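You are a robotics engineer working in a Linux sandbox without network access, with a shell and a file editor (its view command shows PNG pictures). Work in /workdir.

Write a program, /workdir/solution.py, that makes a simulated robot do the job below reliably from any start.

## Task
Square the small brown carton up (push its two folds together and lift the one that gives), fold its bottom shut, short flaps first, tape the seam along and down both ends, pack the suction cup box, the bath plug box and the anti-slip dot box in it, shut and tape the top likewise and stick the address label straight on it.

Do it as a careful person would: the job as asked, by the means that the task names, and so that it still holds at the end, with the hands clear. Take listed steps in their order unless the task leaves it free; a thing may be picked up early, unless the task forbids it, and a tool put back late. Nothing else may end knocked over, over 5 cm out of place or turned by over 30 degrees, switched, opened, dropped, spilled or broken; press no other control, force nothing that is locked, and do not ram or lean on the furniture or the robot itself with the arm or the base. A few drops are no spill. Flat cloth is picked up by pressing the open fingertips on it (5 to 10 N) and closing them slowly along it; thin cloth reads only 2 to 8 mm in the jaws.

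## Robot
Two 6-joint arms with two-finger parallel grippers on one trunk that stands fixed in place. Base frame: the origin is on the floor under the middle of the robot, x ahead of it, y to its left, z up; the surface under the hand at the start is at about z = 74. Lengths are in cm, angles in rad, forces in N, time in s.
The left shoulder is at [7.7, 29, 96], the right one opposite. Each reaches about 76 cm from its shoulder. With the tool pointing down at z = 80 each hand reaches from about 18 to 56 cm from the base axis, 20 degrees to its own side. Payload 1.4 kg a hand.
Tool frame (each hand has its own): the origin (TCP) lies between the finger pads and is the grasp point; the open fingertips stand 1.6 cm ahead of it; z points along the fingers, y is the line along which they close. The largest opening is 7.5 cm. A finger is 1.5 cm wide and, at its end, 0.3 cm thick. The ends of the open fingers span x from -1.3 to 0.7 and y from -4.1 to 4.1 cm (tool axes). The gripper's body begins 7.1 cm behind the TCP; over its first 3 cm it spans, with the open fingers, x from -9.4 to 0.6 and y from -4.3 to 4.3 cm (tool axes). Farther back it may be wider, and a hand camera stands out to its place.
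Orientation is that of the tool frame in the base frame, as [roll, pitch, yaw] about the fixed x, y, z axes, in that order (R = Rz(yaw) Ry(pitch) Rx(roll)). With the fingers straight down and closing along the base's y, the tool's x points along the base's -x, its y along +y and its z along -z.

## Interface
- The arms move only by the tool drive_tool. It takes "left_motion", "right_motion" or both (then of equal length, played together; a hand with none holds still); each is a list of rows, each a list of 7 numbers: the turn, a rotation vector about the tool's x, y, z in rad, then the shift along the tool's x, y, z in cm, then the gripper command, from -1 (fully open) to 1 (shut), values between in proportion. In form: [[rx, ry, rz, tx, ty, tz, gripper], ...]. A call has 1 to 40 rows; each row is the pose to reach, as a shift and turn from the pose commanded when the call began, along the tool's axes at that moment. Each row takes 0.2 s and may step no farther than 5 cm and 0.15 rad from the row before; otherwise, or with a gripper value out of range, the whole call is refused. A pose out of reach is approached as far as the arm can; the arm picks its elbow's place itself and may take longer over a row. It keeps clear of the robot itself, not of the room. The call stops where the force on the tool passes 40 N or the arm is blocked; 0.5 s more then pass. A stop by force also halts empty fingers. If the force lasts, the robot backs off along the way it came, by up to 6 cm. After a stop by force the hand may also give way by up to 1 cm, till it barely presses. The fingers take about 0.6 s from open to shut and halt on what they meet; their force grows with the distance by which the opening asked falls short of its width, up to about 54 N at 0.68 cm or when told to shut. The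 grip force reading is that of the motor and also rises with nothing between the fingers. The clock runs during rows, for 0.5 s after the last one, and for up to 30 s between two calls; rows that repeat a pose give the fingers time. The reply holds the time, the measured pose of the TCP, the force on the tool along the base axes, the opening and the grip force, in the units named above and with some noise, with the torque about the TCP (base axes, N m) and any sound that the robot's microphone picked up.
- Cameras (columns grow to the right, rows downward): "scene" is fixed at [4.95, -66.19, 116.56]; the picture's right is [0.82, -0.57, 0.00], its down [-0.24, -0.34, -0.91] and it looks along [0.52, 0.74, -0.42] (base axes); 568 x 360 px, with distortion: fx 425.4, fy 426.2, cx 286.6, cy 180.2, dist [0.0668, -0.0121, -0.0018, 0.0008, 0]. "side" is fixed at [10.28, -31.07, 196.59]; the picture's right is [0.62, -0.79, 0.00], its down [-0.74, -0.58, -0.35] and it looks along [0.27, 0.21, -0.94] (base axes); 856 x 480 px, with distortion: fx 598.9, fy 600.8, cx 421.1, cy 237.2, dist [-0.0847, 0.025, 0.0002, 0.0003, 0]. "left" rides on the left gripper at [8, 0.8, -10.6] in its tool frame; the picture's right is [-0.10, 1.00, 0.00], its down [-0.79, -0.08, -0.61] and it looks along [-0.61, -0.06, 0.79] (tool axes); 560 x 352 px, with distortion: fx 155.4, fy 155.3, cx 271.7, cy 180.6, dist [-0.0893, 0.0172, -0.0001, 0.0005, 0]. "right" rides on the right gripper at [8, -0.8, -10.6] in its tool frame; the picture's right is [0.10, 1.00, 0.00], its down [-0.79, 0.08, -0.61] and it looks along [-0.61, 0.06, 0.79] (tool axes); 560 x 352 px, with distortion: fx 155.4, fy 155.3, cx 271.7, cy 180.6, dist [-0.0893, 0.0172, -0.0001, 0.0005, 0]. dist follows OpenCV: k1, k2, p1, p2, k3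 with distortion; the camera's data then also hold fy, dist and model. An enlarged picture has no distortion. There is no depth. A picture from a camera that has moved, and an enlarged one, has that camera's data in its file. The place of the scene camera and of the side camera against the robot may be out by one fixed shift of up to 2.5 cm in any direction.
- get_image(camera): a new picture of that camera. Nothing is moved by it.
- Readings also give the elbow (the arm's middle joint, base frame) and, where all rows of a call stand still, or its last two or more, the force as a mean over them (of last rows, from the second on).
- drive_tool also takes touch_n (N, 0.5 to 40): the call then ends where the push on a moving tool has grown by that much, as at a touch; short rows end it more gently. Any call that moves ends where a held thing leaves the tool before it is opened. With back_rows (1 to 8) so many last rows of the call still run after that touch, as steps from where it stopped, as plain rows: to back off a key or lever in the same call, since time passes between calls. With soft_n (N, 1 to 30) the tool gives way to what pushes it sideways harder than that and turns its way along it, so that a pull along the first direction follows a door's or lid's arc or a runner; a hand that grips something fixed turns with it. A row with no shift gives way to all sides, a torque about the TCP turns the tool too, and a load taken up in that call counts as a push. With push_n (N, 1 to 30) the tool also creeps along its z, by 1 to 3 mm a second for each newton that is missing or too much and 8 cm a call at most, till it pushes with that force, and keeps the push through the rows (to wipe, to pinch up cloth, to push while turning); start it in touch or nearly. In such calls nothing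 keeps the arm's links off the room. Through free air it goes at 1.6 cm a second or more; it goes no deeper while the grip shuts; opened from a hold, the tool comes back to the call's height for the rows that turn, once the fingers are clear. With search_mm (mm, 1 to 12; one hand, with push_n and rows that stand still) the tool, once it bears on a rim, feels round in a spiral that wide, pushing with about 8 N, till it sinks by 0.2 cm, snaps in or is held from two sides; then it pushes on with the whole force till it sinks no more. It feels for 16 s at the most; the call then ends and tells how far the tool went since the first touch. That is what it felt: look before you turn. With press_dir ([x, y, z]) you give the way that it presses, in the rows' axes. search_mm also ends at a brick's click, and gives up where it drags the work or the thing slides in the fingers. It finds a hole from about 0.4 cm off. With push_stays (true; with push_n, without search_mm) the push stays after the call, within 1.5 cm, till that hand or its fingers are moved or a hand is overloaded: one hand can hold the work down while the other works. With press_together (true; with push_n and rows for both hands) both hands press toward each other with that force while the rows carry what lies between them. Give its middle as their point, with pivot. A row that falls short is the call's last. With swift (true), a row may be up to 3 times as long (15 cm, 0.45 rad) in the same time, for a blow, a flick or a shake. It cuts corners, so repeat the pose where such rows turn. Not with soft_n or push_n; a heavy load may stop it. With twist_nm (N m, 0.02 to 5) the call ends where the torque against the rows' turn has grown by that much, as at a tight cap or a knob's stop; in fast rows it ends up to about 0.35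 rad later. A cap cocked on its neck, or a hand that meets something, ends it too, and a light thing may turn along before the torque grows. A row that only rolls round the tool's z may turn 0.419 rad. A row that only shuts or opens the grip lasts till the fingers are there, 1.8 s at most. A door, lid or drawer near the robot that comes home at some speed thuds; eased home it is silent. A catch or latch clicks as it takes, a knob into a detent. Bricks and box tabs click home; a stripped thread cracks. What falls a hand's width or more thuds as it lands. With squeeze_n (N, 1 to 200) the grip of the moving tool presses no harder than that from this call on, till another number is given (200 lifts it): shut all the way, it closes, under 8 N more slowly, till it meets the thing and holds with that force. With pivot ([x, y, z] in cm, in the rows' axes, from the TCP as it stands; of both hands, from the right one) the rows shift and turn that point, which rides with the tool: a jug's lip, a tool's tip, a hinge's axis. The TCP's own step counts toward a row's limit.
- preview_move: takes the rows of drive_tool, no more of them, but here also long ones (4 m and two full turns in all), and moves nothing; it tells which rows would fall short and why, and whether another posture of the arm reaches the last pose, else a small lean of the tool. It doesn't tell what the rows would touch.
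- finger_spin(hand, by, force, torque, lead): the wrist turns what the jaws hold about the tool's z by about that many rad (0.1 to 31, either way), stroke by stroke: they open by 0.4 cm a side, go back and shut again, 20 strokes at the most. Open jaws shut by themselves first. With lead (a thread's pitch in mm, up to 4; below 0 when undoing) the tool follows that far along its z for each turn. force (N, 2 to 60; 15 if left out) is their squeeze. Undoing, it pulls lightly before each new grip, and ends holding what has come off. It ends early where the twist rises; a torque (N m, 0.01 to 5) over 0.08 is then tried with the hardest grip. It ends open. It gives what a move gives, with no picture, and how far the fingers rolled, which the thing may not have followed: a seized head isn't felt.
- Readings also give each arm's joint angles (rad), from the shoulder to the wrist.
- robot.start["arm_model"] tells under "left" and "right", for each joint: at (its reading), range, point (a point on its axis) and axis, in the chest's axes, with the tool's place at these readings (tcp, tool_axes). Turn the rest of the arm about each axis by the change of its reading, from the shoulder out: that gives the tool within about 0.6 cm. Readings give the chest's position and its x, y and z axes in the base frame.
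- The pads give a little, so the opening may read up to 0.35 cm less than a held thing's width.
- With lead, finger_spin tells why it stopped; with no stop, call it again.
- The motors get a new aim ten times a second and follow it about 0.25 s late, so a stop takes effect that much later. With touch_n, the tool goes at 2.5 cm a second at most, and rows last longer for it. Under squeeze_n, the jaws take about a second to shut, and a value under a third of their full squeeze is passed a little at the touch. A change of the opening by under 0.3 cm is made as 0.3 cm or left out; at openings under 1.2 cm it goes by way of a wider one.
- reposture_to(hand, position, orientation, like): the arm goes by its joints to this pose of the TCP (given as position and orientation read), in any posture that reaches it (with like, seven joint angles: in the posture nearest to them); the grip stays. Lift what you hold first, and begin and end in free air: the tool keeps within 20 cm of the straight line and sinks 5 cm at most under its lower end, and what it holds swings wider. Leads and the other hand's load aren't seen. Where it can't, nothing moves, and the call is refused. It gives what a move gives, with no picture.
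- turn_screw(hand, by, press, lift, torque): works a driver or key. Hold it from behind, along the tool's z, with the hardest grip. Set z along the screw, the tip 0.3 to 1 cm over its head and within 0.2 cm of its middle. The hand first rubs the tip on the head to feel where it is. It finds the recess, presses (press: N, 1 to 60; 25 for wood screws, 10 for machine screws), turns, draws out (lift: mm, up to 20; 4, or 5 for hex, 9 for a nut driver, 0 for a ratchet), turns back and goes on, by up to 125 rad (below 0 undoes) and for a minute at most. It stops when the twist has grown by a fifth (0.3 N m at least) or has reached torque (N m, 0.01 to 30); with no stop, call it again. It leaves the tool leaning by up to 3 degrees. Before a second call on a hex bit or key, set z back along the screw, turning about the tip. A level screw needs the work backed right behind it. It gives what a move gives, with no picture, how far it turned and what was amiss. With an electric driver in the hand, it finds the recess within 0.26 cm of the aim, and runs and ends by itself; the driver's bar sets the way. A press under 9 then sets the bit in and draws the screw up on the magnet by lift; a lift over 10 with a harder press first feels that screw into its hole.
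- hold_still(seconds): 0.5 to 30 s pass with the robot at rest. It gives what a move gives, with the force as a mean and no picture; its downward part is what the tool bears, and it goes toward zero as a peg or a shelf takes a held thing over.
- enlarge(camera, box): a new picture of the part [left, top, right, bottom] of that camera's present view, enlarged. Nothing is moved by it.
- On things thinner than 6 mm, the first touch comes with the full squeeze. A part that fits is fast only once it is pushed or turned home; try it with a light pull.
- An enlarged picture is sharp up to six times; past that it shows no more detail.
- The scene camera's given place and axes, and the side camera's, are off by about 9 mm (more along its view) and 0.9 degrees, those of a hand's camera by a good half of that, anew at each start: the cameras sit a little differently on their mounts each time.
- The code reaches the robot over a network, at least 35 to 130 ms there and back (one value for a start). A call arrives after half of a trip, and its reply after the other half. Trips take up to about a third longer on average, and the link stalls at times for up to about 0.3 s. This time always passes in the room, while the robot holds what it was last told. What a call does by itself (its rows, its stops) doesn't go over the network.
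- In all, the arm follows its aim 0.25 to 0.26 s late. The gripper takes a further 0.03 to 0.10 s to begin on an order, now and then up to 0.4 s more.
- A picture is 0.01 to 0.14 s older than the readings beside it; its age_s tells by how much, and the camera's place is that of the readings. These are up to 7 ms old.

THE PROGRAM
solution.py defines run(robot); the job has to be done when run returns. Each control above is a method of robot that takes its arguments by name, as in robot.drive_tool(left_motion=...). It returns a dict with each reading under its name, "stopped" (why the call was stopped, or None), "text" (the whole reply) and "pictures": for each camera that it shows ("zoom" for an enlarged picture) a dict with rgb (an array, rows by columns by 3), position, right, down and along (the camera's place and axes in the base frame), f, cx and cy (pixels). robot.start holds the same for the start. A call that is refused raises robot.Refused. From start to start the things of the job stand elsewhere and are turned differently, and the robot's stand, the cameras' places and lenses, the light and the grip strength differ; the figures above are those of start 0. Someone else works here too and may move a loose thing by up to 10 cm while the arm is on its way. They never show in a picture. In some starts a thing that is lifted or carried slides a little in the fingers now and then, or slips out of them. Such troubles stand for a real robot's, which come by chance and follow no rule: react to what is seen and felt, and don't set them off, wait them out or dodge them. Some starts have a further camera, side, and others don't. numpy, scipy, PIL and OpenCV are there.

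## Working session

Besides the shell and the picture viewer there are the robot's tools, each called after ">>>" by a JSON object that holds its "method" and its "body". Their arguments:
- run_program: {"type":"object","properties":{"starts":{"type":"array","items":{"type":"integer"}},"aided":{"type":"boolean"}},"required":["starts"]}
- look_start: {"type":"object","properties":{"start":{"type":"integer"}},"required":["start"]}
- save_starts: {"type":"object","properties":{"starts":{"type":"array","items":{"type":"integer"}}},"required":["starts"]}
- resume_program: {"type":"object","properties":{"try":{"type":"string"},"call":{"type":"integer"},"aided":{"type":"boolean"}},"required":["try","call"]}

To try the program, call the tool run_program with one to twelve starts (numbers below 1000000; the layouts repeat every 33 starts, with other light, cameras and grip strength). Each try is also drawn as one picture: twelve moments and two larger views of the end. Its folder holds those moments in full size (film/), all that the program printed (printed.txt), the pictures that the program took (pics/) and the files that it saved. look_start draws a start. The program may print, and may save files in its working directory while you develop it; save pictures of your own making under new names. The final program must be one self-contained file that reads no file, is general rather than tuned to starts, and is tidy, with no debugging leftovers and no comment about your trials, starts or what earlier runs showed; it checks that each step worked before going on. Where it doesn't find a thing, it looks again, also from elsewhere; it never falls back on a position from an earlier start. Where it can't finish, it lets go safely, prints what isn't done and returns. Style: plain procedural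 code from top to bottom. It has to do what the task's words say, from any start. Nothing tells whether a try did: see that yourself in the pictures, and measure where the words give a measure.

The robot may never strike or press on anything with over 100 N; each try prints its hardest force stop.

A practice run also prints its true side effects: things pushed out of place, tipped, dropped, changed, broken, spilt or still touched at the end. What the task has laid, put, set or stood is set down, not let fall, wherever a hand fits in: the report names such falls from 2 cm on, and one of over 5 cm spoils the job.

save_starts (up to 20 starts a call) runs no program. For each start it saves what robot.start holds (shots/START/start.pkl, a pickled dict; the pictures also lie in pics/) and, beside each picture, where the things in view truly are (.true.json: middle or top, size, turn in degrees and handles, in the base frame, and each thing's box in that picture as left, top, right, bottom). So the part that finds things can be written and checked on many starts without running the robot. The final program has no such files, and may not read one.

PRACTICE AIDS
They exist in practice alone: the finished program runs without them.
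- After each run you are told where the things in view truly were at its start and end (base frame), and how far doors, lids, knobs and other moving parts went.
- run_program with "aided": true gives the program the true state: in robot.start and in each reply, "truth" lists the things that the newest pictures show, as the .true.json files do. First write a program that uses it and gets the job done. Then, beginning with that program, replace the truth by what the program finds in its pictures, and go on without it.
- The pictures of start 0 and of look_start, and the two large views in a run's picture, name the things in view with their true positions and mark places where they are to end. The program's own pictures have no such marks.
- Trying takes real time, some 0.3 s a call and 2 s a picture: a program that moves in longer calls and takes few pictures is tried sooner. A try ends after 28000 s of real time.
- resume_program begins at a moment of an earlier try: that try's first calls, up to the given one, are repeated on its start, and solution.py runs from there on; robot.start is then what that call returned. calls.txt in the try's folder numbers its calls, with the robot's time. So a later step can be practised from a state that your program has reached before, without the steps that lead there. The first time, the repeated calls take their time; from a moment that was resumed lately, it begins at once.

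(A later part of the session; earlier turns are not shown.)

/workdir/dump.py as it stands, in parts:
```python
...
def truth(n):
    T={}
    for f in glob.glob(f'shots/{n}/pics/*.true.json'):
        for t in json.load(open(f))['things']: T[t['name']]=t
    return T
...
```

```bash
cd /workdir && ls && cat src/00_base.py && cat dev.py && cat b.py && cat m.py
```

```text
b.py
dev.py
dump.py
exp
fitk.py
m.py
pics
runs
shots
solution.py
src
start0
v
"""Erect, tape, pack, shut and label a small carton with two arms."""
import math

import cv2
import numpy as np
from scipy.optimize import least_squares
from scipy.spatial.transform import Rotation

HANDS = ("left", "right")
OPEN, SHUT = -1.0, 1.0
UP = np.array([0.0, 0.0, 1.0])
S = {}  # all that is known about the robot and the room in this run


class Failed(Exception):
    """A step could not be done."""


# ---------------------------------------------------------------- geometry

def vec(*values):
    return np.array(values, float)


def unit(v):
    v = np.asarray(v, float)
    return v / np.linalg.norm(v)


def cross(a, b):
    return np.array([a[1] * b[2] - a[2] * b[1], a[2] * b[0] - a[0] * b[2], a[0] * b[1] - a[1] * b[0]])


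def wrap(angle, period=360.0):
    return (angle + period / 2) % period - period / 2


def turn(axis, degrees):
    """Rotation matrix about an axis."""
    return cv2.Rodrigues(unit(axis) * math.radians(degrees))[0]


def rotvec(R):
    return Rotation.from_matrix(R).as_rotvec()


def frame(R=None, p=(0, 0, 0)):
    T = np.eye(4)
    if R is not None:
        T[:3, :3] = R
    T[:3, 3] = p
    return T


def inv(T):
    return frame(T[:3, :3].T, -T[:3, :3].T @ T[:3, 3])


def at(T, points):
    return np.asarray(points, float) @ T[:3, :3].T + T[:3, 3]


def shifted(T, by):
    return frame(T[:3, :3], T[:3, 3] + by)


def turned(T, point, axis, degrees):
    R = turn(axis, degrees)
    return frame(R @ T[:3, :3], point + R @ (T[:3, 3] - point))


def blend(A, B, t):
    R = A[:3, :3] @ cv2.Rodrigues(rotvec(A[:3, :3].T @ B[:3, :3]) * t)[0]
    return frame(R, A[:3, 3] + t * (B[:3, 3] - A[:3, 3]))


def apart(A, B):
    """Distance in cm and angle in rad between two poses."""
    c = (np.trace(A[:3, :3].T @ B[:3, :3]) - 1) / 2
    return np.linalg.norm(A[:3, 3] - B[:3, 3]), math.acos(min(1.0, max(-1.0, c)))


def tool(point, z, x, local=(0, 0, 0)):
    """Tool pose with the fingers along z, its x axis toward x and the tool's point `local` at `point`."""
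    z = unit(z)
    x = unit(np.asarray(x, float) - z * (z @ np.asarray(x, float)))
    R = np.column_stack([x, cross(z, x), z])
    return frame(R, np.asarray(point, float) - R @ np.asarray(local, float))


# ---------------------------------------------------------------- the arms

ARM_BASE = {"left": vec(6, 30, 96), "right": vec(6, -30, 96)}
UPPER_ARM, FOREARM, WRIST_LINK = 26.4, 25.23, 7.4
WRIST = vec(-4.4, 0, -16.63)
TIP = vec(0, 0, 1.6)
STIFFNESS = vec(76, 76, 80, 12.5, 10.3, 10)  # N m a rad
JOINT_LOW = vec(-2.55, -1.536, 0.035, -1.536, -1.536, -2.059)
JOINT_HIGH = vec(2.55, 2.059, 3.054, 1.536, 1.536, 2.059)


def joints(hand, T):
    """Joint angles (heading, shoulder, elbow, pitch, side tilt, roll) for a tool pose, or None."""
    w = T[:3, :3] @ WRIST + T[:3, 3] - ARM_BASE[hand]
    heading = math.atan2(w[1], w[0])
    out = vec(math.cos(heading), math.sin(heading), 0)
    side = vec(-out[1], out[0], 0)
    z = T[:3, 2]
    tilt = math.asin(min(1.0, max(-1.0, z @ side)))
    slope = math.atan2(z[2], z @ out)
    r = w @ out - 2.0 - WRIST_LINK * math.cos(slope)
    h = w[2] - WRIST_LINK * math.sin(slope)
    d = math.hypot(r, h)
    c = (d * d - UPPER_ARM ** 2 - FOREARM ** 2) / (2 * UPPER_ARM * FOREARM)
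    if abs(c) > 1:
        return None
    bend = math.acos(c)
    rise = math.atan2(h, r) + math.atan2(FOREARM * math.sin(bend), UPPER_ARM + FOREARM * math.cos(bend))
    shoulder = math.pi / 2 - rise
    elbow = 1.811 - shoulder - (rise - bend)
    pitch = wrap(math.pi / 2 - shoulder - elbow - slope, 2 * math.pi)
    x0 = out * math.sin(slope) - UP * math.cos(slope)
    roll = math.atan2(T[:3, 0] @ cross(z, x0), T[:3, 0] @ x0)
    return vec(heading, shoulder, elbow, pitch, tilt, roll)


def arm_chain(hand, q):
    """Tool pose and the points shoulder, elbow, pitch joint and wrist for joint angles."""
    out = vec(math.cos(q[0]), math.sin(q[0]), 0)
    side = vec(-out[1], out[0], 0)
    slopes = (math.pi / 2 - q[1], 1.811 - q[1] - q[2], math.pi / 2 - q[1] - q[2] - q[3])
    points = [ARM_BASE[hand] + 2.0 * out]
    for length, slope in zip((UPPER_ARM, FOREARM, WRIST_LINK), slopes):
        d = out * math.cos(slope) + UP * math.sin(slope)
        points.append(points[-1] + length * d)
    z = d * math.cos(q[4]) + side * math.sin(q[4])
    x0 = out * math.sin(slope) - UP * math.cos(slope)
    return tool(points[-1], z, x0 * math.cos(q[5]) + cross(z, x0) * math.sin(q[5]), WRIST), points


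def slack(hand, T):
    """How far, in rad, the arm stays from its limits at a tool pose; negative when out of reach."""
    q = joints(hand, T)
    if q is None:
        return -1.0
    return float(min((q - JOINT_LOW).min(), (JOINT_HIGH - q).min(), q[2] - 0.45))


def bearing(hand, T, force, point=TIP, torque=(0, 0, 0)):
    """The pose to command so that the soft arm stands at T while its `point` pushes with `force` (N)."""
    q = joints(hand, T)
    if q is None:
        raise Failed("a pose is out of the %s arm's reach" % hand)
    load = np.zeros(6)
    for i in range(6):
        U = arm_chain(hand, q + 1e-4 * np.eye(6)[i])[0]
        spin = U[:3, :3] @ T[:3, :3].T
        load[i] = (at(U, point) - at(T, point)) @ force / 1e-2 + vec(spin[2, 1], spin[0, 2], spin[1, 0]) @ torque / 1e-4
    return arm_chain(hand, np.clip(q + load / STIFFNESS, JOINT_LOW + 0.01, JOINT_HIGH - 0.01))[0]


def note(reply):
    """Keep the readings of a reply."""
    for hand in HANDS:
        if hand + "_position" in reply:
            R = Rotation.from_euler("xyz", reply[hand + "_orientation"]).as_matrix()
            S["pose"][hand] = frame(R, reply[hand + "_position"])
            S["force"][hand] = np.array(reply[hand + "_ft_force"], float)
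            S["gap"][hand] = float(reply[hand + "_finger_gap"])
    return reply


def gap_command(cm):
    return 1.0 - 2.0 * min(max(cm, 0.0), 7.5) / 7.5


def line(A, B, cm=2.5, rad=0.11, least=1):
    """Poses from A (left out) to B in even steps."""
    d, a = apart(A, B)
    n = max(least, math.ceil(d / cm - 1e-6), math.ceil(a / rad - 1e-6))
    return [blend(A, B, (i + 1) / n) for i in range(n)]


def through(start, poses, cm=2.5, rad=0.11):
    path = []
    for T in poses:
        path += line(path[-1] if path else start, T, cm, rad)
    return path


def drive(robot, paths, grips=None, **options):
    """Play lists of tool poses, one a row, given in the base frame for one hand or both."""
    count = max(len(p) for p in paths.values())
    S["grip"].update(grips or {})
    for first in range(0, count, 40):
        motions, ends = {}, {}
        for hand, path in paths.items():
            rows, back = [], inv(S["aim"][hand])
            for i in range(first, min(first + 40, count)):
                ends[hand] = path[min(i, len(path) - 1)]
                D = back @ ends[hand]
                rows.append([float(v) for v in (*rotvec(D[:3, :3]), *D[:3, 3], S["grip"][hand])])
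            motions[hand + "_motion"] = rows
        reply = note(robot.drive_tool(**motions, **options))
        S["aim"].update(ends)
        if reply["stopped"] or "out of reach" in reply["text"]:
            for hand in paths:
                S["aim"][hand] = S["pose"][hand].copy()
            break
    return reply


def move(robot, hand, *poses, cm=2.5, rad=0.11, grip=None, **options):
    path = through(S["aim"][hand], poses, cm, rad)
    return drive(robot, {hand: path}, None if grip is None else {hand: grip}, **options)


def set_grip(robot, hand, value, rows=3, **options):
    return drive(robot, {hand: [S["aim"][hand]] * rows}, {hand: value}, **options)


def joint_path(hand, A, B, cm=4.0, rad=0.14):
    """Poses from A to B along a straight line in joint space."""
    a, b = joints(hand, A), joints(hand, B)
    if a is None or b is None:
        raise Failed("a pose is out of the %s arm's reach" % hand)
    n = 1
    while True:
        path = [arm_chain(hand, a + (b - a) * (i + 1) / n)[0] for i in range(n)]
        steps = np.array([apart(P, Q) for P, Q in zip([A] + path, path)])
        worst = max(steps[:, 0].max() / cm, steps[:, 1].max() / rad)
        if worst <= 1:
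            return path
        n = max(n + 1, int(n * worst))


def begin(robot):
    S.clear()
    S.update(pose={}, force={}, gap={}, grip={hand: OPEN for hand in HANDS})
    note(robot.start)
    S["aim"] = {hand: S["pose"][hand].copy() for hand in HANDS}

# ======== DEV HARNESS ========
import pickle, os, time, sys, traceback
np.set_printoptions(precision=2, suppress=True, linewidth=200)
_LOG = []
_REC = []
def log(*a):
    _LOG.append(" ".join(("%.2f" % x) if isinstance(x, float) else str(x) for x in a))
class Dev:
    def __init__(self, robot, n=0):
        self.r = robot; self.n = n; self.start = robot.start; self.Refused = robot.Refused
        self.truth = {t["name"].replace("small brown carton ", ""): t for t in robot.start.get("truth", [])}
        self.t = robot.start.get("time", 0)
    def __getattr__(self, name):
        f = getattr(self.r, name)
        def call(**kw):
            self.n += 1
            r = f(**kw)
            if "truth" in r:
                self.truth = {t["name"].replace("small brown carton ", ""): t for t in r["truth"]}
            self.t = r.get("time", self.t)
            _REC.append((self.n, name, {k: v for k, v in kw.items() if "motion" not in k}, {k: v for k, v in r.items() if k != "pictures"}, {h: S["aim"][h].copy() for h in S.get("aim", {})}))
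            extra = [l for l in r["text"].split("\n") if l.split(":")[0] not in ("time", "chest position", "chest axes") and not l.startswith(("left_", "right_")) and "joints allow" not in l]
            if name not in ("enlarge", "get_image", "preview_move") and extra:
                log("   #%d" % self.n, name, " | ".join(extra)[:260])
            return r
        return call
def state(robot, tag="", hands=HANDS):
    out = "#%d t%.0f %s" % (robot.n, robot.t, tag)
    for h in hands:
        P, A = S["pose"][h], S["aim"][h]
        out += " %s p%s e%s a%.1f F%s g%.1f" % (h[0].upper(), P[:3, 3].round(1), (P[:3, 3] - A[:3, 3]).round(1), math.degrees(apart(P, A)[1]), S["force"][h].round(0).astype(int), S["gap"][h])
    log(out)
def angles(robot):
    T = robot.truth
    g = lambda k: "%4.0f" % T[k]["now"] if k in T else "   ?"
    ins = T.get("inside", {})
    log("     wall", g("left wall"), g("right wall"), "| bot LRFB", *[g(s + " bottom flap") for s in ("left", "right", "front", "back")], "| top", *[g(s + " top flap") for s in ("left", "right", "front", "back")], "| in", ins.get("top"), ins.get("yaw"))
def dev_project(cam, P):
    d = np.atleast_2d(P) - cam["position"]
    z = d @ cam["along"]
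    return np.c_[cam["f"] * (d @ cam["right"]) / z + cam["cx"], cam["f"] * (d @ cam["down"]) / z + cam["cy"]], z
def snap(robot, tag, centre=None, size=22, cams=("scene",)):
    for c in cams:
        if c in HANDS:
            pic = robot.get_image(camera=c)["pictures"][c]
        else:
            cam = S["dev_cams"].get(c)
            if cam is None: continue
            uv, z = dev_project(cam, centre if centre is not None else S["dev_centre"])
            r = cam["f"] * size / z[0]
            H, W = cam["shape"][:2]
            box = [max(0, uv[0, 0] - r), max(0, uv[0, 1] - r * .62), min(W, uv[0, 0] + r), min(H, uv[0, 1] + r * .62)]
            try:
                pic = robot.enlarge(camera=c, box=[int(b) for b in box])["pictures"]["zoom"]
            except robot.Refused as e:
                log("snap refused", e); continue
        cv2.imwrite("s%03d_%s_%s.jpg" % (robot.n, tag, c), pic["rgb"][:, :, ::-1], [cv2.IMWRITE_JPEG_QUALITY, 92])
def checkpoint(robot, tag):
    pickle.dump((robot.n, S), open("ck_%s.pkl" % tag, "wb"))
    log("== checkpoint", tag, "call", robot.n)
def run(robot):
    t0 = time.time()
    if RESUME:
        n, old = pickle.loads(RESUME)
        S.clear(); S.update(old)
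        robot = Dev(robot, n)
        if not robot.truth:
            robot.preview_move(left_motion=[[0, 0, 0, 0, 0, 0, S["grip"]["left"]]])
    else:
        begin(robot)
        S["dev_cams"] = {c: dict({k: v for k, v in p.items() if k != "rgb"}, shape=p["rgb"].shape) for c, p in robot.start["pictures"].items()}
        robot = Dev(robot)
    try:
        experiment(robot)
    except Exception:
        log(traceback.format_exc()[-900:])
    log("real time %.0f s, calls %d, sim %.0f s" % (time.time() - t0, robot.n, robot.t))
    open("log.txt", "w").write("\n".join(_LOG) + "\n")
    pickle.dump(_REC, open("rec.pkl", "wb"))
def true_flat(robot):
    ins = robot.truth["inside"]
    R = turn(UP, ins["yaw"] + 90)
    p = vec(*ins["top"][:2], 74) + R[:, 0] * 4.5
    return frame(R, p)
#!/usr/bin/env python3
# usage: b.py exp/NAME.py [RUNNO:CHECKPOINT]  -> builds solution.py for a dev run
import sys,glob,pickle
src="".join(open(f).read()+"\n\n" for f in sorted(glob.glob('/workdir/src/*.py')) if not f.endswith('99_main.py'))
res='RESUME = None\n'
if len(sys.argv)>2:
    r,c=sys.argv[2].split(':'); d=glob.glob(f'/workdir/runs/{int(r):03d}_*')[0]
    b=open(f'{d}/ck_{c}.pkl','rb').read(); res=f'RESUME = {b!r}\n'
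    print('resume try',d.split('/')[-1],'call',pickle.loads(b)[0])
code=src+open('/workdir/dev.py').read()+res+open(sys.argv[1]).read()
compile(code,'solution.py','exec')
open('/workdir/solution.py','w').write(code)
#!/usr/bin/env python3
# usage: m.py [RUNNO|-] [glob] [cols] [width] -> prints log, montage of snaps in v/m.jpg
import sys,glob,cv2,numpy as np,os
a=sys.argv[1:]+[None]*4
runs=sorted(glob.glob('/workdir/runs/*'),key=lambda d:int(os.path.basename(d).split('_')[0]))
d=runs[-1] if a[0] in (None,'-') else glob.glob(f'/workdir/runs/{int(a[0]):03d}_*')[0]
pats=(a[1] or '*').split(',')
fs=sorted({f for p in pats for f in glob.glob(f'{d}/s[0-9]*{p}*.jpg')}); cols=int(a[2] or 3); w=int(a[3] or 520); h=w*5//8
print(d,len(fs),'pictures')
if a[1] is None and os.path.exists(d+'/log.txt'): print(open(d+'/log.txt').read())
ims=[]
for f in fs:
    im=cv2.resize(cv2.imread(f),(w,h),interpolation=cv2.INTER_AREA); cv2.putText(im,os.path.basename(f)[1:-4],(4,14),0,.5,(0,255,255),1); ims.append(im)
if ims:
    while len(ims)%cols: ims.append(np.zeros_like(ims[0]))
    cv2.imwrite('/workdir/v/m.jpg',np.vstack([np.hstack(ims[i:i+cols]) for i in range(0,len(ims),cols)]),[cv2.IMWRITE_JPEG_QUALITY,90])
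```

```bash
cd /workdir && ls exp && cat exp/e6.py && cat exp/e9.py
```

```text
e1.py
e2.py
e3.py
e4.py
e5.py
e6.py
e7.py
e8.py
e9.py
def experiment(robot):
    F = true_flat(robot); S["F"] = F
    S["dev_centre"] = at(F, (0, -8, 5))
    def tp(p, lean):
        a = math.radians(lean)
        return F @ tool(p, (0, math.sin(a), -math.cos(a)), (-1, 0, 0), TIP)
    def both(L, R, cm=2.5, **kw):
        return drive(robot, {"left": through(S["aim"]["left"], L, cm), "right": through(S["aim"]["right"], R, cm)}, **kw)
    X = -2
    LL, RL = -35, 0
    both([tp((X, 13, 8), LL)], [tp((X, -28, 8), RL)], grips={"left": SHUT, "right": SHUT})
    both([tp((X, 12.5, -0.8), LL)], [tp((X, -27.5, -0.6), RL)]); state(robot, "down")
    checkpoint(robot, "down")
    u = F[:3, 1]
    for f, z in [(3, 0), (8, 0), (8, 1), (12, 2), (16, 2), (20, 2), (24, 2), (28, 2)]:
        L = bearing("left", tp((X, 11.3, 0), LL), -u * f - UP * (3 + f * z / 37)); R = bearing("right", tp((X, -26.3, z), RL), u * f + UP * (f * z / 37 + (2 if z else -2)))
        both([L], [R], cm=1); state(robot, "push%d" % f); T = robot.truth; log("    ", T["left wall"]["now"], T["left wall"]["centre"], T["right wall"]["centre"])
        if f == 12: snap(robot, "l", at(F, (X, 11, 1)), 5); snap(robot, "r", cams=["right"])
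        if robot.truth["left wall"]["now"] > 8: break
    snap(robot, "end", size=25)
    checkpoint(robot, "pushed")
def experiment(robot):
    F = true_flat(robot)
    WING = vec(-2.2, 0, -0.4)
    def arc(a, n=0, gap=0):
        c, s = math.cos(math.radians(a)), math.sin(math.radians(a))
        T = F @ tool((0, -11 - 15 * c - gap, 0.7 + 15 * s), (0.15, 0, -1), (-0.3, -1, 0), WING)
        return bearing("right", T, F[:3, :3] @ (vec(0, s, c) * (1.5 if gap == 0 else 0) + vec(0, c, -s) * n), WING)
    move(robot, "right", shifted(arc(46, 0, 3), UP * 6), arc(46, 0, 3)); state(robot, "again"); angles(robot)
    move(robot, "right", *[arc(a, max(0, a - 70) / 8) for a in np.arange(45, 111, 5)], cm=1); state(robot, "110"); angles(robot)
    snap(robot, "110", size=25)
    move(robot, "left", shifted(S["aim"]["left"], vec(0, 4, 1)), F @ tool((-8, 35, 18), -UP, (-1, 0, 0))); state(robot, "left away"); angles(robot)
    checkpoint(robot, "pressed")
    w = 110
    for to in (130, 145, 165):
        move(robot, "right", *[arc(a, 4 * math.sin(math.radians(a))**2) for a in np.arange(w, to + 1, 5)], cm=1); state(robot, "over%d" % to, ["right"]); angles(robot)
        snap(robot, "over", size=25)
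        move(robot, "right", *[arc(a, 0, 0.5) for a in np.arange(to, 60, -5)], cm=1); robot.hold_still(seconds=3); angles(robot)
        snap(robot, "rest", size=25)
        checkpoint(robot, "rest%d" % to)
        w = robot.truth["left wall"]["now"]; F = true_flat(robot)
        if w < 68: break
        move(robot, "right", arc(w, 0, 2), arc(w, 4), cm=1); angles(robot)
```

View /workdir/start0/pics/000_scene.png

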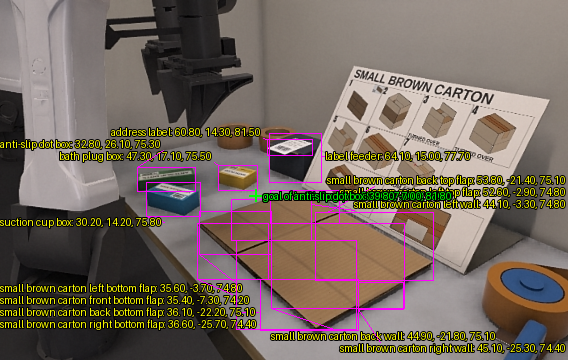

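View /workdir/start0/pics/000_side.png

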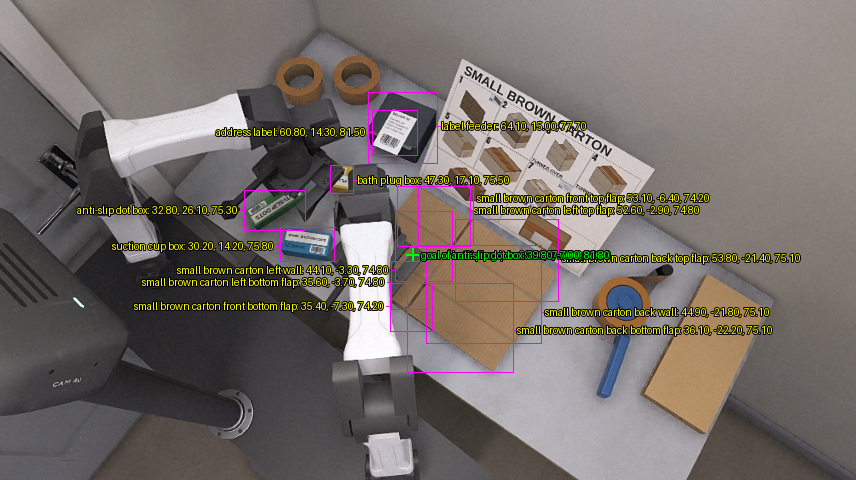

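```bash
cd /workdir && ./m.py 15 && cat exp/e8.py exp/e7.py && cat dump.py && python3 -c "
import json
for t in json.load(open('shots/0/pics/000_side.true.json')) if False else []: print(t)
"; ls shots/0 shots/0/pics; ls v
```

```text
/workdir/runs/015_start0 3 pictures
#30 t53 again L p[41.8  6.2 74.7] e[0.6 0.3 0.6] a1.7 F[0 1 1] g0.0 R p[ 42.8 -33.8  85.5] e[0.2 0.3 0.5] a0.7 F[0 1 1] g0.0
     wall   46   46 | bot LRFB   -0   -0    0    0 | top   -0   -0    1    ? | in [39.2, -7.5, 81.8] -91.00
#31 t60 110 L p[41.8  6.2 74.7] e[0.6 0.3 0.6] a1.6 F[-1  2  3] g0.0 R p[ 43.  -16.5  90.3] e[ 0.9 -0.6  3.4] a4.6 F[-3 -2 12] g0.0
     wall   97   97 | bot LRFB   -0   -0    0    0 | top   -0   -0    ?    0 | in [39.2, -6.3, 82.0] -91.00
#33 t63 left away L p[36.  27.2 91.4] e[-0.3 -0.3 -0.7] a1.1 F[ 0  0 -2] g0.0 R p[ 43.  -16.5  90.2] e[ 0.9 -0.6  3.4] a4.6 F[-3 -1 12] g0.0
     wall   96   96 | bot LRFB   -0   -0    0    0 | top    ?   -0    1    0 | in [39.2, -6.2, 81.8] -91.00
== checkpoint pressed call 33
#34 t65 over130 R p[ 42.7 -12.   85.8] e[ 0.2 -0.6  0.9] a1.3 F[-2 -2  2] g0.0
     wall  116  116 | bot LRFB    1   -0    0    0 | top    ?   -0    1    0 | in [39.3, -3.4, 81.8] -91.00
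     wall   58   58 | bot LRFB    1   -0    ?    0 | top    ?   -0    ?    0 | in [39.7, -1.7, 81.8] -90.00
== checkpoint rest130 call 38
real time 21 s, calls 38, sim 75 s

def experiment(robot):
    F = S["F"]
    def tp(p, lean):
        a = math.radians(lean)
        return F @ tool(p, (0, math.sin(a), -math.cos(a)), (-1, 0, 0), TIP)
    X = -2
    move(robot, "right", shifted(S["aim"]["right"], vec(0, 0, 7)), cm=1); state(robot, "up"); angles(robot)
    for k in range(3):
        robot.hold_still(seconds=4); angles(robot)
    snap(robot, "free", size=25)
    checkpoint(robot, "free")
    def arc(a, r=12):
        return tp((X, -11.8 - r * math.cos(math.radians(a)), r * math.sin(math.radians(a))), 10 + a * 0.35)
    w = robot.truth["left wall"]["now"]
    move(robot, "right", tp((X, -29, 20), 20), arc(w - 15, 15)); state(robot, "again"); angles(robot)
    move(robot, "right", *[arc(a) for a in np.arange(w - 10, 125, 10)], cm=1); state(robot, "over"); angles(robot)
    snap(robot, "over", size=25)
    for k in range(2):
        robot.hold_still(seconds=5); angles(robot)
    for a in (105, 90, 75, 60):
        move(robot, "right", arc(a), cm=1); state(robot, "a%d" % a, ["right"]); angles(robot)
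    snap(robot, "end", size=25)
    checkpoint(robot, "end")
def experiment(robot):
    F = S["F"]
    def tp(p, lean):
        a = math.radians(lean)
        return F @ tool(p, (0, math.sin(a), -math.cos(a)), (-1, 0, 0), TIP)
    def both(L, R, cm=2.5, **kw):
        return drive(robot, {"left": through(S["aim"]["left"], L, cm), "right": through(S["aim"]["right"], R, cm)}, **kw)
    X = -2
    u = F[:3, 1]
    def arc(a):
        return tp((X, -11.5 - 15 * math.cos(math.radians(a)), 15 * math.sin(math.radians(a)) - 1.5), 0 + a * 0.15)
    both([bearing("left", tp((X, 11.3, 0), -35), -u * 6 - UP * 3)], [bearing("right", arc(20), u * 6)], cm=1); state(robot, "a20"); angles(robot)
    both([bearing("left", tp((X, 11.5, 0), -52), -u * 2 - UP * 3)], [bearing("right", arc(a), u * 2) for a in (30, 40, 50)], cm=1); state(robot, "a50"); angles(robot)
    snap(robot, "a50", size=25)
    move(robot, "right", *[arc(a) for a in (60, 70, 80, 90)], cm=1); state(robot, "a90"); angles(robot)
    snap(robot, "a90", size=25)
    checkpoint(robot, "a90")
    for a in (80, 70, 55, 40):
        move(robot, "right", arc(a), cm=1); state(robot, "a%d" % a, ["right"]); angles(robot)
    snap(robot, "back", size=25)
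    move(robot, "right", *[arc(a) for a in (60, 70, 80, 90, 100, 110)], cm=1); state(robot, "a110"); angles(robot)
    snap(robot, "a110", size=25)
    checkpoint(robot, "a110")
    for a in (95, 80, 65):
        move(robot, "right", arc(a), cm=1); state(robot, "a%d" % a, ["right"]); angles(robot)
    robot.hold_still(seconds=15); angles(robot)
    snap(robot, "end", size=25)
    checkpoint(robot, "end")
import json,pickle,glob,numpy as np,cv2,os
def truth(n):
    T={}
    for f in glob.glob(f'shots/{n}/pics/*.true.json'):
        for t in json.load(open(f))['things']: T[t['name']]=t
    return T
if __name__=='__main__':
  for n in range(32):
    s=pickle.load(open(f'shots/{n}/start.pkl','rb'))
    T=truth(n)
    print('---',n,list(s['pictures']),s['left_position'],s['right_position'],s['pictures']['scene']['position'],s['pictures']['scene']['rgb'].shape,s['pictures']['left']['rgb'].shape,round(s['pictures']['left']['f']))
    for k,t in T.items():
        if 'flap' in k or 'wall' in k: continue
        print('   ',k,t.get('centre',t.get('top')),t['size'],t['yaw'])
shots/0:
pics
start.pkl

shots/0/pics:
000_left.json
000_left.png
000_left.true.json
000_right.json
000_right.png
000_right.true.json
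000_scene.json
000_scene.png
000_scene.true.json
000_side.json
000_side.png
000_side.true.json
m.jpg
side0.png
side1.png
side2.png
side3.png
```

```bash
cd /workdir && ls runs/001_start0 runs/001_start0/pics runs/002* | head -80; cat exp/e1.py
```

```text
def experiment(robot):
    ins = robot.truth["inside"]
    S["dev_centre"] = vec(35, -10, 90)
    log(os.getcwd(), os.path.exists("/workdir/b.py"))
    state(robot, "start")
    t = time.time()
    r = move(robot, "left", shifted(S["aim"]["left"], vec(0, 15, 0))); state(robot, "L"); log(time.time() - t, list(r["pictures"]), r["text"])
    # show the gripper to the scene camera
    for i, x in enumerate([(-1, 0, 0), (-0.55, -0.83, 0), (-0.83, 0.55, 0)]):
        P = tool(vec(32, -25, 92), -UP, vec(*x))
        log(joints("right", P))
        move(robot, "right", P, grip=OPEN if i != 1 else SHUT); state(robot, "show", ["right"])
        snap(robot, "g%d" % i, vec(32, -25, 98), 17)
        snap(robot, "g%d" % i, cams=["right"])
    # touch the table with the shut fingers
    P = tool(vec(38, -40, 80), -UP, vec(-1, 0, 0))
    move(robot, "right", P, grip=SHUT); state(robot, "above", ["right"])
    snap(robot, "above", vec(38, -40, 78), 10)
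    r = move(robot, "right", shifted(P, vec(0, 0, -7)), cm=0.5, touch_n=4); state(robot, "touch", ["right"])
    snap(robot, "touch", vec(38, -40, 78), 10)
    set_grip(robot, "right", SHUT); state(robot, "still", ["right"])
    for k in range(4):
        move(robot, "right", shifted(S["aim"]["right"], vec(0, 0, -0.5))); state(robot, "deeper", ["right"])
    move(robot, "right", shifted(S["aim"]["right"], vec(0, 0, 8))); state(robot, "up", ["right"])
    for d in [(1, 0, 0), (1, 0, 0), (-1, 0, 0), (-1, 0, 0), (0, 1, 0), (0, 1, 0), (0, -1, 0), (0, -1, 0), (0, 0, -1), (0, 0, -1), (0, 0, 1), (0, 0, 1)]:
        move(robot, "right", shifted(S["aim"]["right"], vec(*d))); state(robot, str(d), ["right"])ls: cannot access 'runs/001_start0': No such file or directory
ls: cannot access 'runs/001_start0/pics': No such file or directory
ls: cannot access 'runs/002*': No such file or directory
```

```bash
cd /workdir && ls runs pics; ls runs/*/ | head -120
```

```text
pics:

runs:
003_start0
004_start0
005_start0
006_start0
007_start0
008_start0
009_start0
010_start0
011_start0
012_start0
013_start0
014_start0
015_start0
runs/003_start0/:
calls.txt
film
film.png
pics
printed.txt
solution.py

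runs/004_start0/:
calls.txt
film
film.png
log.txt
pics
printed.txt
rec.pkl
s003_g0_scene.jpg
s004_g0_right.jpg
s006_g1_scene.jpg
s007_g1_right.jpg
s009_g2_scene.jpg
s010_g2_right.jpg
s012_above_scene.jpg
s014_touch_scene.jpg
solution.py

runs/005_start0/:
calls.txt
ck_sq.pkl
film
film.png
log.txt
pics
printed.txt
rec.pkl
s003_down_scene.jpg
s005_push_scene.jpg
s007_arc15_scene.jpg
s009_arc30_scene.jpg
s011_arc50_scene.jpg
s014_arc75_scene.jpg
s016_arc92_scene.jpg
s018_off_scene.jpg
s020_later_scene.jpg
solution.py

runs/006_start0/:
calls.txt
ck_down.pkl
ck_pushed.pkl
film
film.png
log.txt
pics
printed.txt
rec.pkl
s006_push_scene.jpg
s010_push_scene.jpg
s014_push_scene.jpg
s015_end_scene.jpg
solution.py

runs/007_start0/:
calls.txt
ck_pushed.pkl
film
film.png
log.txt
pics
printed.txt
rec.pkl
s022_lift_scene.jpg
s029_end_scene.jpg
solution.py

runs/008_start0/:
calls.txt
ck_down.pkl
ck_pushed.pkl
film
film.png
log.txt
pics
printed.txt
rec.pkl
s007_push_scene.jpg
s008_r_scene.jpg
s009_l_left.jpg
s015_end_scene.jpg
solution.py

runs/009_start0/:
calls.txt
ck_down.pkl
ck_pushed.pkl
film
film.png
log.txt
pics
printed.txt
rec.pkl
s007_l_scene.jpg
s008_r_right.jpg
s012_end_scene.jpg
solution.py

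runs/010_start0/:
calls.txt
ck_a110.pkl
ck_a90.pkl
ck_end.pkl
film
film.png
log.txt
pics
printed.txt
rec.pkl
s015_a50_scene.jpg
s017_a90_scene.jpg
s022_back_scene.jpg
```

```bash
cd /workdir && ls runs/003_start0/pics; cat runs/003_start0/solution.py | head -40
```

```text
000_left.json
000_left.png
000_right.json
000_right.png
000_scene.json
000_scene.png
000_side.json
000_side.png
001_zoom.json
001_zoom.png
002_zoom.json
002_zoom.png
003_zoom.json
003_zoom.png
004_zoom.json
004_zoom.png
005_zoom.json
005_zoom.png
006_zoom.json
006_zoom.png
007_zoom.json
007_zoom.png
008_zoom.json
008_zoom.png
009_zoom.json
009_zoom.png
import numpy as np, cv2, json
def run(robot):
    print(json.dumps(robot.start.get('truth'),indent=0)[:200])
    for i,(cam,box) in enumerate([('side',[410,50,660,280]),('side',[570,250,690,410]),('side',[360,85,445,170]),('scene',[300,60,560,280]),('scene',[468,250,568,360]),('scene',[255,120,335,190]),('scene',[190,180,440,335]),('side',[380,180,565,380]),('side',[610,255,690,325])]):
        r=robot.enlarge(camera=cam,box=box)
        print(r['text'])
        print({k:(v if k!='rgb' else v.shape) for k,v in r['pictures']['zoom'].items()})
    print(dir(robot))
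    r=robot.preview_move(left_motion=[[0,0,0,0,0,15,-1]])
    print(r)
```

View /workdir/runs/003_start0/pics/004_zoom.png

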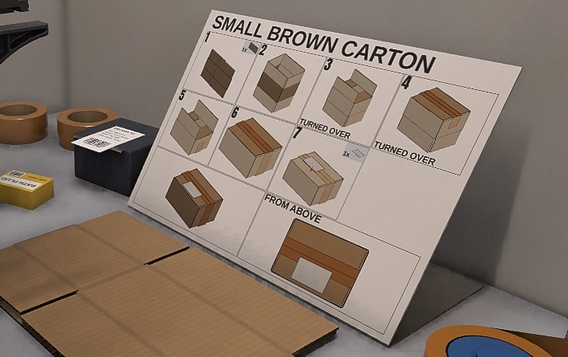

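View /workdir/runs/003_start0/pics/001_zoom.png

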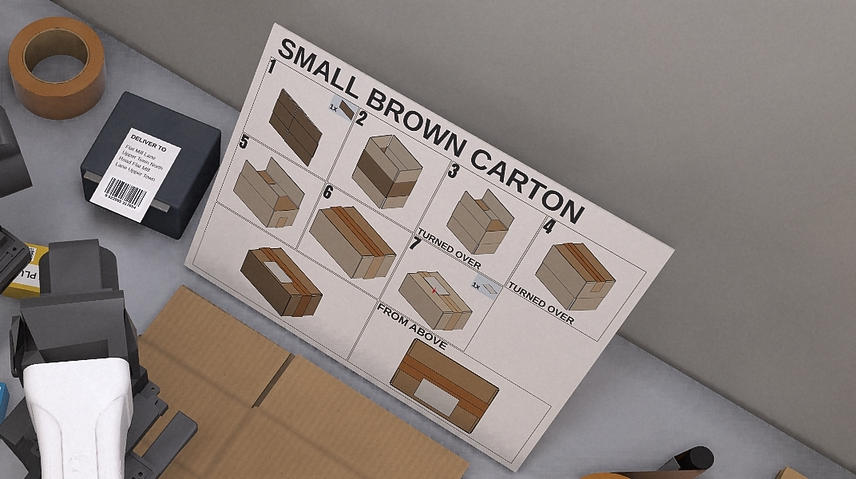

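View /workdir/runs/003_start0/pics/002_zoom.png

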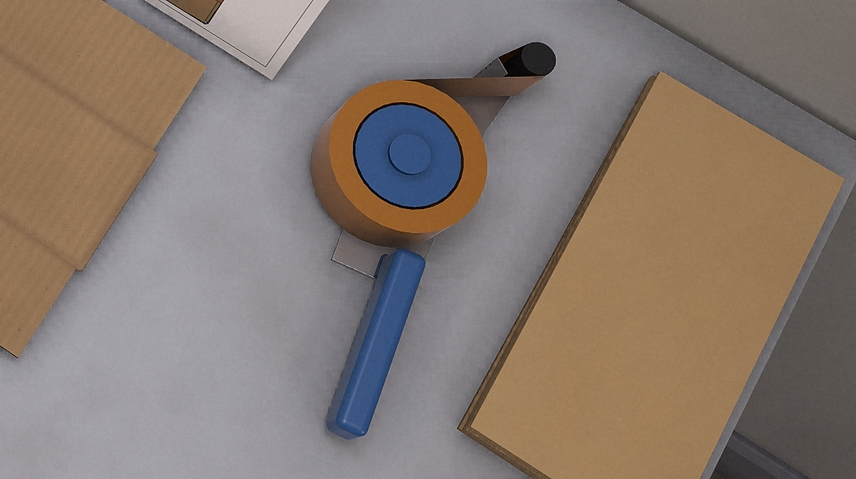

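View /workdir/runs/003_start0/pics/009_zoom.png

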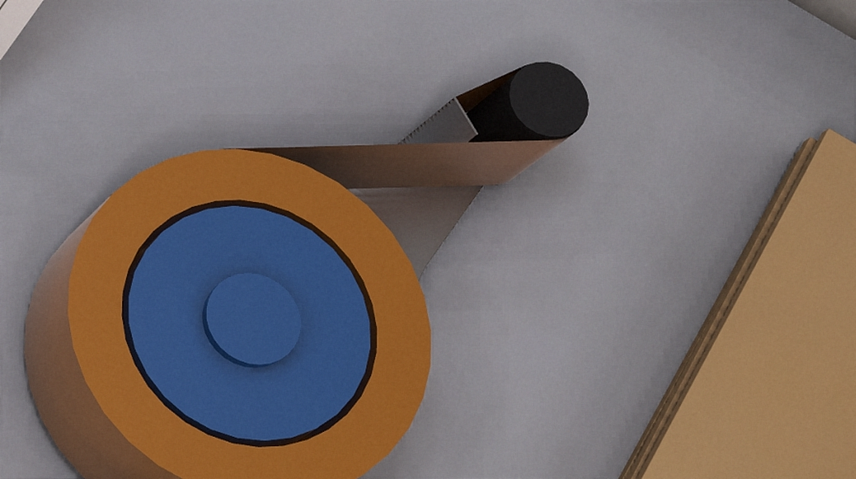

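```bash
cd /workdir && python3 - <<'E'
import json,numpy as np
from dump import truth
T=truth(0)
for k in ('blue tape gun','address label','label feeder','small brown carton inside','small brown carton left bottom flap','small brown carton left wall','suction cup box'): print(T[k])
c=json.load(open('runs/003_start0/pics/002_zoom.json')); print(c)
def bp(u,v,z):
    d=np.array(c['along'])+np.array(c['right'])*(u-c['cx'])/c['f']+np.array(c['down'])*(v-c['cy'])/c['f']
    p=np.array(c['position']); return p+d*(z-p[2])/d[2]
g=T['blue tape gun']; a=np.radians(g['yaw']); R=np.array([[np.cos(a),-np.sin(a),0],[np.sin(a),np.cos(a),0],[0,0,1]])
hub=bp(409,155,79.6)
for n,(u,v,z) in dict(hub=(409,155,79.6),rolledge=(487,162,79.4),rolledge2=(330,150,79.4),hubedge=(463,158,79.5),roller=(538,59,79.4),rolleredge=(556,60,79.4),h0=(411,254,78.2),h1=(354,428,78.2),bl0=(499,58,79.4),bl1=(507,75,79.4),pl=(333,260,74.3),pl2=(377,278,74.3)).items():
    print(n,(R.T@(bp(u,v,z)-hub)).round(2))
print(hub, R.T@(np.array(g['handles'][0] if isinstance(g.get('handles'),list) else [47.5,-51.7,76.9])-np.array(g['centre'])) if 'centre' in g else '')
E
```

```text
Traceback (most recent call last):
  File "<stdin>", line 4, in <module>
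KeyError: 'blue tape gun'
```

```bash
cd /workdir && python3 - <<'E'
from dump import truth
T=truth(0)
for k in T: print(T[k]) if 'flap' not in k or 'left bottom' in k else None
E
python3 - <<'E'
import pickle
R=pickle.load(open('/workdir/runs/015_start0/rec.pkl','rb'))
for t in R[0][3]['truth']:
    if 'gun' in t['name']: print(t)
E
```

```text
{'name': 'suction cup box', 'centre': [30.2, 14.2, 75.8], 'size': [10.0, 5.2, 3.6], 'yaw': -61.0, 'tilt': 0, 'foot_top_z': [74.0, 77.6], 'box': [257, 78, 313, 133]}
{'name': 'small brown carton inside', 'top': [39.8, -7.0, 81.8], 'size': [20.8, 13.8], 'yaw': -87.0}
{'name': 'bath plug box', 'centre': [47.3, 17.1, 75.5], 'size': [7.5, 5.5, 3.0], 'yaw': 116.0, 'tilt': 0, 'foot_top_z': [74.0, 77.0], 'box': [283, 155, 315, 185]}
{'name': 'anti-slip dot box', 'centre': [32.8, 26.1, 75.3], 'size': [13.0, 4.5, 2.6], 'yaw': 164.0, 'tilt': 0, 'foot_top_z': [74.0, 76.6], 'box': [317, 76, 369, 145]}
{'name': 'address label', 'centre': [60.8, 14.3, 81.5], 'size': [6.0, 10.0, 0.0], 'yaw': -78.0, 'tilt': 0, 'foot_top_z': [81.4, 81.6], 'box': [278, 206, 305, 229]}
{'name': 'small brown carton left bottom flap', 'centre': [35.6, -3.7, 74.8], 'handles': [[32.7, -6.3, 74.9]], 'moves': 'turns', 'axis': [0.05, -1.0, 0.03], 'pivot': [39.4, -3.6, 74.8], 'now': 0.0, 'shut_open': [90.0, 0.0], 'box': [180, 117, 245, 155]}
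{'name': 'small brown carton left wall', 'centre': [44.1, -3.3, 74.8], 'moves': 'turns', 'axis': [-1.0, -0.05, 0.0], 'pivot': [44.4, -10.8, 74.9], 'now': 2.0, 'shut_open': [90.0, 0.0], 'box': [193, 146, 256, 182]}
{'name': 'small brown carton back wall', 'centre': [44.9, -21.8, 75.1], 'moves': 'turns', 'axis': [-1.0, -0.05, 0.0], 'pivot': [45.5, -32.8, 74.9], 'now': 178.0, 'shut_open': [90.0, 0.0], 'box': [130, 153, 209, 189]}
{'name': 'small brown carton right wall', 'centre': [45.1, -25.3, 74.4], 'moves': 'turns', 'axis': [-1.0, -0.05, 0.0], 'pivot': [44.8, -17.8, 74.3], 'now': 2.0, 'shut_open': [90.0, 0.0]}
{'name': 'label feeder', 'centre': [64.1, 15.0, 77.7], 'size': [12.0, 11.8, 7.5], 'yaw': -78.0, 'tilt': 0, 'foot_top_z': [74.0, 81.5], 'box': [272, 195, 316, 236]}
```

```bash
cd /workdir && python3 - <<'E'
import json,numpy as np,pickle,glob
from dump import truth
for n in range(32):
    T=truth(n)
    for k in T:
        if 'gun' in k: print(n,{a:b for a,b in T[k].items() if a not in('box','name')})
for r in ('004','009'):
  R=pickle.load(open(f'/workdir/runs/{r}_start0/rec.pkl','rb'))
  for t in R[0][3]['truth']:
    if 'gun' in t['name']: print(t)
c=json.load(open('runs/003_start0/pics/002_zoom.json')); print(c)
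def bp(u,v,z):
    d=np.array(c['along'])+np.array(c['right'])*(u-c['cx'])/c['f']+np.array(c['down'])*(v-c['cy'])/c['f']
    p=np.array(c['position']); return p+d*(z-p[2])/d[2]
a=np.radians(12); R=np.array([[np.cos(a),-np.sin(a),0],[np.sin(a),np.cos(a),0],[0,0,1]])
hub=bp(409,155,79.6)
for n,(u,v,z) in dict(hub=(409,155,79.6),rolledge=(487,162,79.4),rolledge2=(330,150,79.4),hubedge=(463,158,79.5),roller=(538,59,79.4),rolleredge=(556,60,79.4),h0=(411,254,78.2),h1=(354,428,78.2),bl0=(499,58,79.4),bl1=(507,75,79.4),pl=(333,260,74.3),pl2=(377,278,74.3)).items():
    print(n,(R.T@(bp(u,v,z)-hub)).round(2))
print(hub)
E
```

```text
{'position': [10.28, -31.07, 196.59], 'right': [0.6153, -0.7883, 0.0], 'down': [-0.7392, -0.577, -0.3474], 'along': [0.2739, 0.2138, -0.9377], 'f': 1755.8, 'cx': -194.6, 'cy': -37.6, 'age_s': 0.1}
hub [0. 0. 0.]
rolledge [ 1.94 -4.99 -0.2 ]
rolledge2 [-1.96  4.94 -0.2 ]
hubedge [ 1.45 -3.41 -0.1 ]
roller [10.55 -5.86 -0.2 ]
rolleredge [11.03 -7.01 -0.2 ]
h0 [-5.95 -2.68 -1.4 ]
h1 [-18.47  -3.11  -1.4 ]
bl0 [ 9.42 -3.39 -0.2 ]
bl1 [ 8.48 -4.28 -0.2 ]
pl [-7.47  1.19 -5.3 ]
pl2 [-7.31 -2.   -5.3 ]
[ 58.7564068  -45.51571546  79.6       ]
```

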